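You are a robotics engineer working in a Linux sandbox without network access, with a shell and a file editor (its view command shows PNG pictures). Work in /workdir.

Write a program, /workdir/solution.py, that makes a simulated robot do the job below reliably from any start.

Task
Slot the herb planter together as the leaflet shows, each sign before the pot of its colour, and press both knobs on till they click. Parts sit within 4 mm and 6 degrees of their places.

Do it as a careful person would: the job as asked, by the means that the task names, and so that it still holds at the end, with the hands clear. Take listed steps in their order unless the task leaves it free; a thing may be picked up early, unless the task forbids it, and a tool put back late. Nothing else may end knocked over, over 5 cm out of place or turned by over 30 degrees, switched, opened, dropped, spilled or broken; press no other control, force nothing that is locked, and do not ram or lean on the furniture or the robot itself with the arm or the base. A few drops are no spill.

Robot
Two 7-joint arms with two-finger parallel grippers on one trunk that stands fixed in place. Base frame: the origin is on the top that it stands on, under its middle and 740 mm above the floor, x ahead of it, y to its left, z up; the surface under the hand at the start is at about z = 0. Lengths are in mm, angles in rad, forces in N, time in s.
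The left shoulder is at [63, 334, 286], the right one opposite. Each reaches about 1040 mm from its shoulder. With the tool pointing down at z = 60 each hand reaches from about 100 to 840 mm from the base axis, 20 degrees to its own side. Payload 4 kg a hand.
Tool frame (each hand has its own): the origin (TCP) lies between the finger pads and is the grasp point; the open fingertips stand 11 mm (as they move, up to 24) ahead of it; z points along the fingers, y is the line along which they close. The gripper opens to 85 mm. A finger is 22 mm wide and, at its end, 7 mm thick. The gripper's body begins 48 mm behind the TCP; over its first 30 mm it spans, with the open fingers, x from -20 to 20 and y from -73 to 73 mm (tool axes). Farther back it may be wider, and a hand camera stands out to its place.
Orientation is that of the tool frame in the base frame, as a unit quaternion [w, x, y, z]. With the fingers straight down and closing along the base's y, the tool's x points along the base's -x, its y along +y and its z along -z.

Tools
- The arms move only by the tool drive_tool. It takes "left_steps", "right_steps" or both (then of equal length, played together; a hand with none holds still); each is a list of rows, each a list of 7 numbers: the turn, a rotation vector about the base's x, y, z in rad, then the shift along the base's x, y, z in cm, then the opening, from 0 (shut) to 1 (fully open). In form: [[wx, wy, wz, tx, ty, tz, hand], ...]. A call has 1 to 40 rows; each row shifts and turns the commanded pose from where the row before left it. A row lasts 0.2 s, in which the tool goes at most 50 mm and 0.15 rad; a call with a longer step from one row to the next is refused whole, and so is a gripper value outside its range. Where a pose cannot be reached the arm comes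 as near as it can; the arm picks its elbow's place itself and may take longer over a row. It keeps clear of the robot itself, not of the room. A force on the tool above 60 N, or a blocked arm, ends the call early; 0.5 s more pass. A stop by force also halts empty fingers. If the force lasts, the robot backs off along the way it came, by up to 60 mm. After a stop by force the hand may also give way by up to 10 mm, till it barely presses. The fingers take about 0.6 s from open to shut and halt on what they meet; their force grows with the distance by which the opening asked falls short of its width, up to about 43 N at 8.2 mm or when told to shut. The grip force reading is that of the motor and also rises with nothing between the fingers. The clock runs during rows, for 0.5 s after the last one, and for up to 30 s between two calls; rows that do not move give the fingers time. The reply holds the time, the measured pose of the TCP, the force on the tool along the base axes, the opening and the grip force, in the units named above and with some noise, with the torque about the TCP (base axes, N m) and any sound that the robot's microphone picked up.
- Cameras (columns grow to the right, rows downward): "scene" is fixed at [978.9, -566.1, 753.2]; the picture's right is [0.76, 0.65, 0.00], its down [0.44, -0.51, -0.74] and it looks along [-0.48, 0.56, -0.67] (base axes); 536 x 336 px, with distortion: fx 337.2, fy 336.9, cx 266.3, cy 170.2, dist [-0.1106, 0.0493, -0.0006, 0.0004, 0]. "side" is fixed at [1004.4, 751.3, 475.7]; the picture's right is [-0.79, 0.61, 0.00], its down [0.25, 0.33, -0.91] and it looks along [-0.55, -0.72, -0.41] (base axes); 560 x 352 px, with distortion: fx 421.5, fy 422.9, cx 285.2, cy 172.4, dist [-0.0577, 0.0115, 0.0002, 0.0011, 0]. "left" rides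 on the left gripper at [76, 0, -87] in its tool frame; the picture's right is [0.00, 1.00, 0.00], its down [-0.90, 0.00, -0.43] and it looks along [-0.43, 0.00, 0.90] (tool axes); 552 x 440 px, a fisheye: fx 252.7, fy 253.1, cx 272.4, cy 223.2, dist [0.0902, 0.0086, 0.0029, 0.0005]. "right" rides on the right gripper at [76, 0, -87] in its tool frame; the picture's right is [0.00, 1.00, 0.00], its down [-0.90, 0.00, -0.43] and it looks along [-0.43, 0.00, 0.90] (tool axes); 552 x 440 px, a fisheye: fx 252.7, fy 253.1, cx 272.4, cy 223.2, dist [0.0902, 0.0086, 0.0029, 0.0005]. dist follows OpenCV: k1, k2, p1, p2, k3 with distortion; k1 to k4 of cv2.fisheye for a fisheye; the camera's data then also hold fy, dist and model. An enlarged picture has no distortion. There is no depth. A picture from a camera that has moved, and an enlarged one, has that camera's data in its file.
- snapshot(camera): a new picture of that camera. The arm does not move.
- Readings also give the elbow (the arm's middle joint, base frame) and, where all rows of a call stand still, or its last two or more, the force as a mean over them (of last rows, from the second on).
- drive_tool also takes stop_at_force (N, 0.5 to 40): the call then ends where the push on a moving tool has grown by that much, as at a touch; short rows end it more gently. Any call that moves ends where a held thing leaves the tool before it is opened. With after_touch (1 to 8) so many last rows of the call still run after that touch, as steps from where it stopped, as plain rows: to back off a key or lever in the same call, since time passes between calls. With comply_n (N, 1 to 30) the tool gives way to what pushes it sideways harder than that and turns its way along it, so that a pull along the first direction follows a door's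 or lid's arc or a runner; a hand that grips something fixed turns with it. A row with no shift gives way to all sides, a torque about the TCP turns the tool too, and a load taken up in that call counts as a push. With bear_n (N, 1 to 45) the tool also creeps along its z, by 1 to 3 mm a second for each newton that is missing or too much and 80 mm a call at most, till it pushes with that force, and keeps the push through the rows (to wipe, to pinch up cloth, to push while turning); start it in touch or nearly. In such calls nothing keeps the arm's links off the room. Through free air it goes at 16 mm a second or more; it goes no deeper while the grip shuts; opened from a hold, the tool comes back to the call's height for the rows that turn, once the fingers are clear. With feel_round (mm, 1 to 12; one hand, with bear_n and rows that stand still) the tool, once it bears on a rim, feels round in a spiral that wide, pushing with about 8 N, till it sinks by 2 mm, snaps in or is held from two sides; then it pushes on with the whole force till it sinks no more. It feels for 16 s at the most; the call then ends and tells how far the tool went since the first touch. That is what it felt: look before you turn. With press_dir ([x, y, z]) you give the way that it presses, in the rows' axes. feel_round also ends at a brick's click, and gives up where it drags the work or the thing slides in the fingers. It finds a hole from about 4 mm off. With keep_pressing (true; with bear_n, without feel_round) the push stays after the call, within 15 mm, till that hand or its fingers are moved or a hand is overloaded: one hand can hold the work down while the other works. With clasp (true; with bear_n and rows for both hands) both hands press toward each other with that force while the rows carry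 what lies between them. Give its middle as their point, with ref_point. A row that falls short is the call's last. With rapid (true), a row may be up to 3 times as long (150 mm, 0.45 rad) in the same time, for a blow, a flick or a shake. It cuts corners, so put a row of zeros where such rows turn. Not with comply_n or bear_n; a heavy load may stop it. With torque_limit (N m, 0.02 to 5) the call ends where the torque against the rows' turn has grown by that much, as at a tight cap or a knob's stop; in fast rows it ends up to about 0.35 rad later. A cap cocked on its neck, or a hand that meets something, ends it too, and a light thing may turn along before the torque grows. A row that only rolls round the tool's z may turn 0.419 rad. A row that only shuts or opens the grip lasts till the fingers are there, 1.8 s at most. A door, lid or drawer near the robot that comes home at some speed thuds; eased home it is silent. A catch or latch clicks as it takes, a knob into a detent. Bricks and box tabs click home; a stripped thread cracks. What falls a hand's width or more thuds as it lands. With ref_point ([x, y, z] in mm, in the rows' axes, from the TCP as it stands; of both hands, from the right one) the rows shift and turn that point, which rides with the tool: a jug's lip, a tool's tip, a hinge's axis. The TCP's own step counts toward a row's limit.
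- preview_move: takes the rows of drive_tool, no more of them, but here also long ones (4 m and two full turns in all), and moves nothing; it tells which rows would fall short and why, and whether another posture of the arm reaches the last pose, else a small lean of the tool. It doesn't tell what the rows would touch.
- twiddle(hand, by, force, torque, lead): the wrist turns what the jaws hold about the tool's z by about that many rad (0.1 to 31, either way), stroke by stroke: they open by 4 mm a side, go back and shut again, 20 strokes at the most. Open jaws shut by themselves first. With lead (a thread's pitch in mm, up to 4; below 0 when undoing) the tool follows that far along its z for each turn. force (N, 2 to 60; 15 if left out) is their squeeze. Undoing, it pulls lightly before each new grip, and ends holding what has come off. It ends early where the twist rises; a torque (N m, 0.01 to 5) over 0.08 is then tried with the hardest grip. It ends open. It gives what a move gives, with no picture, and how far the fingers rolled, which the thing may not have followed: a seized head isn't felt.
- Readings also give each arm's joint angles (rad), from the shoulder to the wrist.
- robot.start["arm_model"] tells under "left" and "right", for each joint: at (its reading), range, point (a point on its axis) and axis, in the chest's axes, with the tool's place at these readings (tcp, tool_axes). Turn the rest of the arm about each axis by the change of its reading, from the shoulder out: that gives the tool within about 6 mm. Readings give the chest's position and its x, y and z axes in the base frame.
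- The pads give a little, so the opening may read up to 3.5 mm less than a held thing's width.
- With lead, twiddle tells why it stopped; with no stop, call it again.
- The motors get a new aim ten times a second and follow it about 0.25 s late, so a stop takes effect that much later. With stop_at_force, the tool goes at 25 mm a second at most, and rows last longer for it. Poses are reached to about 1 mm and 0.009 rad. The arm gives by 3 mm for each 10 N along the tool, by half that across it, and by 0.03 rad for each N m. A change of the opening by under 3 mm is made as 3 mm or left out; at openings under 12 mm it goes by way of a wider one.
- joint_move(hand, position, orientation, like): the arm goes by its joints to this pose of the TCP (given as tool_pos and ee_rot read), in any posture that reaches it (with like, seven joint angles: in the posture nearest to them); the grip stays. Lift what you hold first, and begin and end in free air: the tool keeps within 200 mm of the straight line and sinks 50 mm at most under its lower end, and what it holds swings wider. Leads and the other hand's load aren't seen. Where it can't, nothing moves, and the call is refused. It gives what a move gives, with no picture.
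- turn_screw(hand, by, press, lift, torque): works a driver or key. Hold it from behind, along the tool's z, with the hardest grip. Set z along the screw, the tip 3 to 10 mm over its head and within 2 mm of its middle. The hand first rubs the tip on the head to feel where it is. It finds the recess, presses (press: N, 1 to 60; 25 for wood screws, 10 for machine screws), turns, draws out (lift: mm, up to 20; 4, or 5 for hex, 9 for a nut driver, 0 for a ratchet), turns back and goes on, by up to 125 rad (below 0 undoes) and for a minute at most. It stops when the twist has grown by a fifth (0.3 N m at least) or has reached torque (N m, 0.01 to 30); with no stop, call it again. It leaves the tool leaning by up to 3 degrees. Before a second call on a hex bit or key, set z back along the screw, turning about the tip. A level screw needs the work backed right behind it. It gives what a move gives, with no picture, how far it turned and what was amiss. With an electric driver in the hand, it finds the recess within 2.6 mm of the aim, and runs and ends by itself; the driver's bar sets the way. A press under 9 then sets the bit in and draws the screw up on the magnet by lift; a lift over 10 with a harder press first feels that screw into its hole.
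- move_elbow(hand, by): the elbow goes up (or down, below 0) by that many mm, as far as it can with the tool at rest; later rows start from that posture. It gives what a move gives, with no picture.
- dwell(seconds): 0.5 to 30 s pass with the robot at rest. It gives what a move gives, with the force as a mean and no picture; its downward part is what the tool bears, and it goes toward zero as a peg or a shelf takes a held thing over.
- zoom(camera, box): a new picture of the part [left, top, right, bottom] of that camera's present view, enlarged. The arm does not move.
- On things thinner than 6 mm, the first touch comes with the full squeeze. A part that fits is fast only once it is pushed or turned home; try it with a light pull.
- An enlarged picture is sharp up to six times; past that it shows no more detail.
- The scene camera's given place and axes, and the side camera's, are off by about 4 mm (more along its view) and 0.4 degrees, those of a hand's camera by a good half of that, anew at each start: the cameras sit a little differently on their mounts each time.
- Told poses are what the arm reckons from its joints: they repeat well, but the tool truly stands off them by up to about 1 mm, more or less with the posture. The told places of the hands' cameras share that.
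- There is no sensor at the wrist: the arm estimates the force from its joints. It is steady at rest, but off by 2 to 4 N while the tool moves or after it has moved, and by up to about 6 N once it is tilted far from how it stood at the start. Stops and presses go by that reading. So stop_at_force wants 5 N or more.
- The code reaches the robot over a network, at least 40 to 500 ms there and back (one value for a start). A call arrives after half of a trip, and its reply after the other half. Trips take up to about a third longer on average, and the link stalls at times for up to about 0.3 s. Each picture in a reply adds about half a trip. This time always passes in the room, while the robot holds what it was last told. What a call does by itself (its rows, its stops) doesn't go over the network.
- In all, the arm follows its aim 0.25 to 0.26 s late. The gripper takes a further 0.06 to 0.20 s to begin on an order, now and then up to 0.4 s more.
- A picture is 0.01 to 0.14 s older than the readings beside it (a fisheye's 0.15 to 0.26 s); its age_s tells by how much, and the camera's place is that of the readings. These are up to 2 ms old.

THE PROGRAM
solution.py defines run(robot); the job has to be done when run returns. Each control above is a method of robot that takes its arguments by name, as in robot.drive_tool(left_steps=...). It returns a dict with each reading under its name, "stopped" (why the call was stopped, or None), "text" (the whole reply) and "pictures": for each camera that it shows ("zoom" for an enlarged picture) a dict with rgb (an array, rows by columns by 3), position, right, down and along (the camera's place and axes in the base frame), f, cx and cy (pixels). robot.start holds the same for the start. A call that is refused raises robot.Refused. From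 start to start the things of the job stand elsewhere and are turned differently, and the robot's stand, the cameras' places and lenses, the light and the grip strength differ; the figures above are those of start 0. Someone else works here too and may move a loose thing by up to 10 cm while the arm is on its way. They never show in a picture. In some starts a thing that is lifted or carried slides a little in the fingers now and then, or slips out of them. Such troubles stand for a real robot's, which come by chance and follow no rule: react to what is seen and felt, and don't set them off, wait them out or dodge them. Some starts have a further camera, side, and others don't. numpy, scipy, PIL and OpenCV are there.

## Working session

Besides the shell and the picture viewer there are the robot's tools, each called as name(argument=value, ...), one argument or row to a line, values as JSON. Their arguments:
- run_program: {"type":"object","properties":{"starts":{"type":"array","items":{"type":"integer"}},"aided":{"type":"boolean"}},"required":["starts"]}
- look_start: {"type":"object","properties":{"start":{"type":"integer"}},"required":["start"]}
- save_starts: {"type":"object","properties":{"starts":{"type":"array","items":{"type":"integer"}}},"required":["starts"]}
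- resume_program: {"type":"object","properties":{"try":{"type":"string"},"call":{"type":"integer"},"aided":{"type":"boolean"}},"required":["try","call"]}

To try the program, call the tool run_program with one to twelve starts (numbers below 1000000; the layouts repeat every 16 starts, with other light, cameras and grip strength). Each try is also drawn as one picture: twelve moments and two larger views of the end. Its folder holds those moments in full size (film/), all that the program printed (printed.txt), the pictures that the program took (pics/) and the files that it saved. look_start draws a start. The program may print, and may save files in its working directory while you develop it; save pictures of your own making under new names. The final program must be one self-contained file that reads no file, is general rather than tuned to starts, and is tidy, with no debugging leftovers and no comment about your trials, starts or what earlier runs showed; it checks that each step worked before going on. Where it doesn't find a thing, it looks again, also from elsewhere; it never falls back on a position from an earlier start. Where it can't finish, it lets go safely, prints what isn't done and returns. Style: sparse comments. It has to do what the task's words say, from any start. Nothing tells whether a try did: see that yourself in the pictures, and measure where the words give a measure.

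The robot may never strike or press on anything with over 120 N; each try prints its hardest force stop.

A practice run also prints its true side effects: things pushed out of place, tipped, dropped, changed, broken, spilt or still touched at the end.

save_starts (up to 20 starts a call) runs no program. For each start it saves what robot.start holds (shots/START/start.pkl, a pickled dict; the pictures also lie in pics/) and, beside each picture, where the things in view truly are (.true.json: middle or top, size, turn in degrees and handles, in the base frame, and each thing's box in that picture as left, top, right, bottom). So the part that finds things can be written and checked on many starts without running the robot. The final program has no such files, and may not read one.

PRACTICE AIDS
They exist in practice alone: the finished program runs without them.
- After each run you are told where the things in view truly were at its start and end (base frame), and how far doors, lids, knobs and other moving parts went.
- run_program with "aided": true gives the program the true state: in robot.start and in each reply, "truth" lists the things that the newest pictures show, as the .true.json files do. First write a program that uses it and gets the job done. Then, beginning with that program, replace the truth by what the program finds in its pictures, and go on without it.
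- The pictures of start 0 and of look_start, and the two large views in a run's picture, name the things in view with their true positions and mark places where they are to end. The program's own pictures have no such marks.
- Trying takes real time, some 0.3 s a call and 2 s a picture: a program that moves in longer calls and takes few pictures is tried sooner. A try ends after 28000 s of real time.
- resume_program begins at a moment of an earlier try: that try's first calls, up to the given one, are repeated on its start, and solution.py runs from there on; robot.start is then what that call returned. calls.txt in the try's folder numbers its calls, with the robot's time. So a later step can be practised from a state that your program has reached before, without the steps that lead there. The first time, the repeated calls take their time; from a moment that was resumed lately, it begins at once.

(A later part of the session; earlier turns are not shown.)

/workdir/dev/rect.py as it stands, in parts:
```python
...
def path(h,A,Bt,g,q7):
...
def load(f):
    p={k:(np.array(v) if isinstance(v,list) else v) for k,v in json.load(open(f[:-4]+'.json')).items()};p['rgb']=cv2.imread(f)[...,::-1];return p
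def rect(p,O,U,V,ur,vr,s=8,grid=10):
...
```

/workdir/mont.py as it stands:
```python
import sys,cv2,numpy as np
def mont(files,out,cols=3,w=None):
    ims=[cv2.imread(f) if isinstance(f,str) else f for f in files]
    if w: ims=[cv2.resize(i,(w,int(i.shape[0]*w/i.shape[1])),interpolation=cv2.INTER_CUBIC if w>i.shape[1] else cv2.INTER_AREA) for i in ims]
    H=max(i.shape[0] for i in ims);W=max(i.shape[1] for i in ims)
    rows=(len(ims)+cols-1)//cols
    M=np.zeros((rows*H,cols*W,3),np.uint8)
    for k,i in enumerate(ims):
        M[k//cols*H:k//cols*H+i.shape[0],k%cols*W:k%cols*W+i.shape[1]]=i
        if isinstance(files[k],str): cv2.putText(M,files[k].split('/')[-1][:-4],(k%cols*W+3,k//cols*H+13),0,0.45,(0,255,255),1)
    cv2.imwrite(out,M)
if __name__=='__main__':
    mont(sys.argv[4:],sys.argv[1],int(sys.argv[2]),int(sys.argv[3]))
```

run_program(
  starts=[0],
  aided=true,
)

```text
start 0: the program ran to its end; ended at 166 s after 92 calls; force stops 0; side effects: planter deck is still touched; picture: runs/008_start0/film.png
truly, at the start (base frame, mm): planter floor middle [435.0, -26.0, 9.0], turned 90.0 degrees; end panel middle [427.0, 384.0, 81.0], turned 86.0 degrees; side rail middle [445.0, -304.0, 24.0], turned 89.0 degrees; end panel middle [431.0, 432.0, 81.0], turned 86.0 degrees; side rail middle [407.0, -303.0, 24.0], turned 89.0 degrees; planter deck middle [580.0, -307.0, 23.0], turned 89.0 degrees; handle bar middle [488.0, -305.0, 25.0], turned 89.0 degrees; herb pot middle [391.0, 226.0, 37.0], turned 86.0 degrees; basil sign middle [556.0, 210.0, 33.0], turned 86.0 degrees; herb pot middle [398.0, 314.0, 37.0], turned 86.0 degrees; thyme sign middle [548.0, 282.0, 33.0], turned 86.0 degrees; herb pot middle [470.0,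 264.0, 37.0], turned 86.0 degrees; sage sign middle [567.0, 353.0, 33.0], turned 86.0 degrees; locking knob middle [642.0, 324.0, 9.0], turned -39.0 degrees; locking knob middle [539.0, 439.0, 15.0], turned 167.0 degrees; pot board middle [488.0, 317.0, 14.0], turned 86.0 degrees
truly, at the end (base frame, mm): planter floor middle [435.0, -26.0, 9.0], turned 90.0 degrees; end panel middle [427.0, 385.0, 81.0], turned 86.0 degrees; side rail middle [445.0, -304.0, 24.0], turned 89.0 degrees; end panel middle [431.0, 433.0, 81.0], turned 86.0 degrees; side rail middle [407.0, -303.0, 24.0], turned 89.0 degrees; planter deck middle [506.0, -63.0, 388.0], turned 90.0 degrees; handle bar middle [489.0, -304.0, 25.0], turned 89.0 degrees; herb pot middle [391.0, 227.0, 37.0], turned 86.0 degrees; basil sign middle [556.0, 211.0, 33.0], turned 86.0 degrees; herb pot middle [397.0, 315.0, 37.0], turned 86.0 degrees; thyme sign middle [547.0, 283.0, 33.0], turned 86.0 degrees; herb pot middle [470.0, 265.0, 37.0], turned 86.0 degrees; sage sign middle [567.0, 354.0, 33.0], turned 86.0 degrees; locking knob middle [642.0, 324.0, 9.0], turned -39.0 degrees; locking knob middle [538.0, 440.0, 15.0], turned 167.0 degrees; planter leaflet middle [204.0, 35.0, 133.0], turned 95.0 degrees
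6.0 41.2
122.5 [427.0, 384.0, 84.0] 0 [-0.3, -0.2, -1.3]
127.8 [427.0, 384.0, 89.0] 0 [0.9, -0.5, -1.2]
137.7 [427.0, 384.0, 99.0] 0 [1.3, -0.4, -2.9]
159.3 [428.0, 385.0, 120.0] 0 [0.7, -0.4, -2.0]
188.7 [427.0, 385.0, 150.0] 0 [1.1, 0.6, -0.9]
218.9 [428.0, 385.0, 180.0] 0 [1.2, 0.8, 0.1]
6.0 41.1
48.0 [445.0, -304.0, 27.0] 0 [-0.4, 2.3, -1.8]
53.4 [445.0, -304.0, 32.0] 0 [-0.1, 2.3, -1.2]
63.6 [445.0, -304.0, 42.0] 0 [-0.3, 1.5, -0.9]
83.6 [445.0, -304.0, 62.0] 0 [-0.7, 1.7, 0.2]
114.1 [445.0, -304.0, 93.0] 0 [-0.6, 1.9, 0.7]
144.2 [445.0, -304.0, 123.0] 0 [-0.1, 1.4, 1.1]
STOP 56 stopped in row 2 (right hand): the force on the tool changed by as much as was asked; the commanded pose now lies on the row's line, as far along as the tool got
26.0 42.5
40.7 [488.0, -304.0, 28.0] 0 [-0.5, 1.4, 0.2]
45.4 [488.0, -305.0, 32.0] 0 [-0.3, 2.1, 0.9]
55.5 [488.0, -305.0, 43.0] 0 [0.4, 1.2, -0.9]
75.4 [488.0, -304.0, 62.0] 0 [-1.1, 1.6, -0.8]
105.3 [488.0, -305.0, 93.0] 0 [-0.8, 0.7, -0.5]
135.6 [488.0, -305.0, 123.0] 0 [-0.7, 0.9, 0.5]
18.9 43.0
37.3 [580.0, -307.0, 26.0] 0 [0.0, 1.8, 0.4]
42.7 [580.0, -307.0, 31.0] 0 [-0.2, 1.9, -0.3]
53.1 [580.0, -307.0, 42.0] 0 [1.6, 1.4, 0.1]
72.5 [580.0, -307.0, 61.0] 0 [0.9, 2.2, -0.5]
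102.9 [579.0, -307.0, 91.0] 0 [-0.9, 0.9, 0.6]
133.1 [580.0, -307.0, 122.0] 0 [2.3, 2.5, 0.2]
```

```bash
cd /workdir; d=$(ls -d runs/* | tail -1); python3 mont.py /tmp/a.png 6 330 $(ls $d/pics/*.png | grep -v 000_ )
```

```text
(no output)
```

View /tmp/a.png

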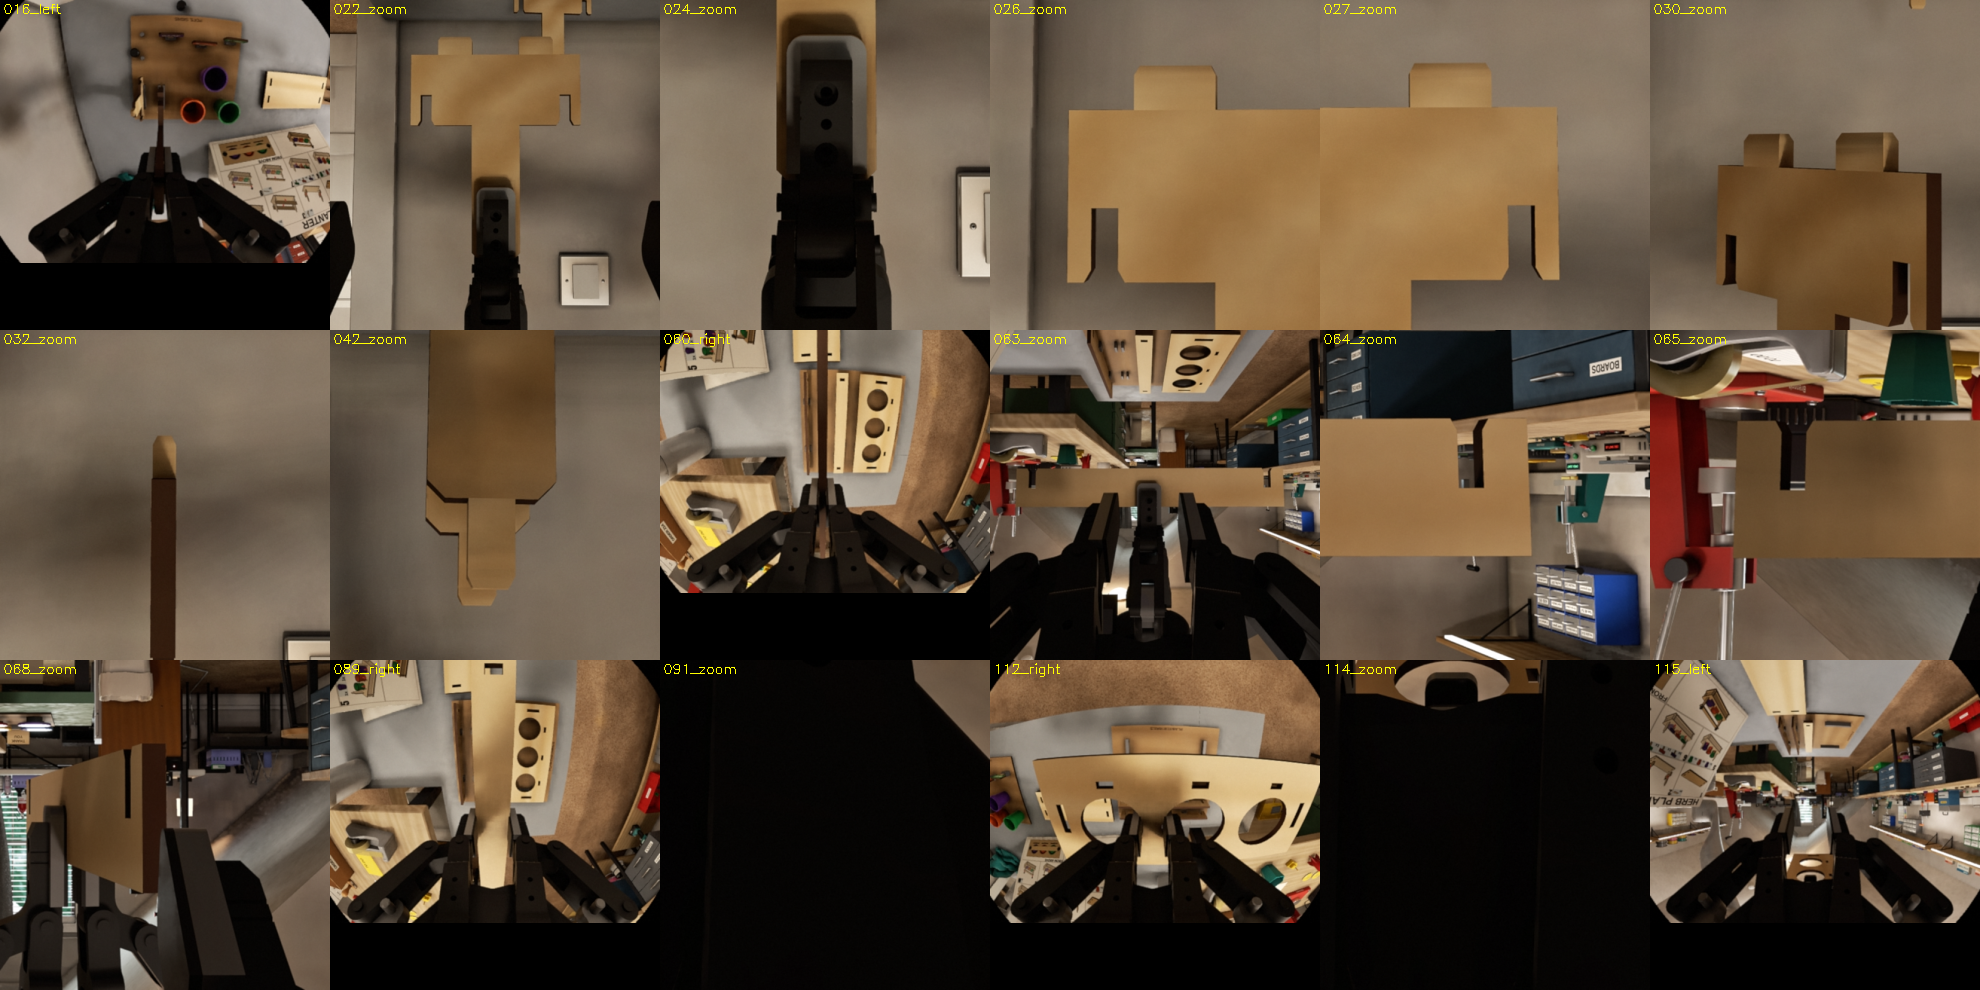

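```bash
cd /workdir; cat > /tmp/a.py <<'E'
import sys;sys.path.insert(0,'dev');sys.path.insert(0,'.')
from rect import *
from mont import mont
X,Y,Z=np.eye(3)
def R(run,f,O,U,ur,vr,s,g=5,gam=1):
    im=rect(load(f'runs/{run}_start0/pics/{f}_zoom.png'),O,U,Z,ur,vr,s,g)
    return (255*(im/255)**gam).astype('u1')
a=np.radians(-4)
ims=[R('008','026',[500,147,225],X,(5,55),(-3,57),11),R('008','027',[500,147,225],X,(-55,-5),(-3,57),11),
R('008','022',[500,147,175],X,(-65,65),(-5,151),4.2,10),
R('008','042',[426.8,381.8,6],[np.cos(a),np.sin(a),0],(-17,17),(114,154),16),
R('008','032',[500,116,245],X,(-10,10),(-4,20),27,2),R('008','064',[500,-47,236],X,(85,130),(-8,45),12)]
mont(ims,'/tmp/a.png',3)
ims=[R('007','048',[500,147.5,219],X,(-30,30),(-4,60),9),R('007','051',[500,144,219],X,(-8,8),(-4,13),34,2),R('007','070',[500,150,217],X,(-33,33),(-4,66),8),
R('007','087',[500,150,242],X,(-28,28),(-6,40),10,5,.6),R('007','023',[500,145,136],X,(-22,22),(118,165),12,5,.7),R('007','030',[500,150,210],X,(-60,120),(-30,160),3,10,.6),
R('007','100',[500,140,230],X,(-90,90),(-40,150),3,10,.6),R('007','103',[500,140,230],X,(-90,90),(-40,150),3,10,.6),R('007','026',[500,140,210],X,(-90,90),(-40,150),3,10,.6)]
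mont(ims,'/tmp/b.png',3)
E
python3 /tmp/a.py
```

```text
(no output)
```

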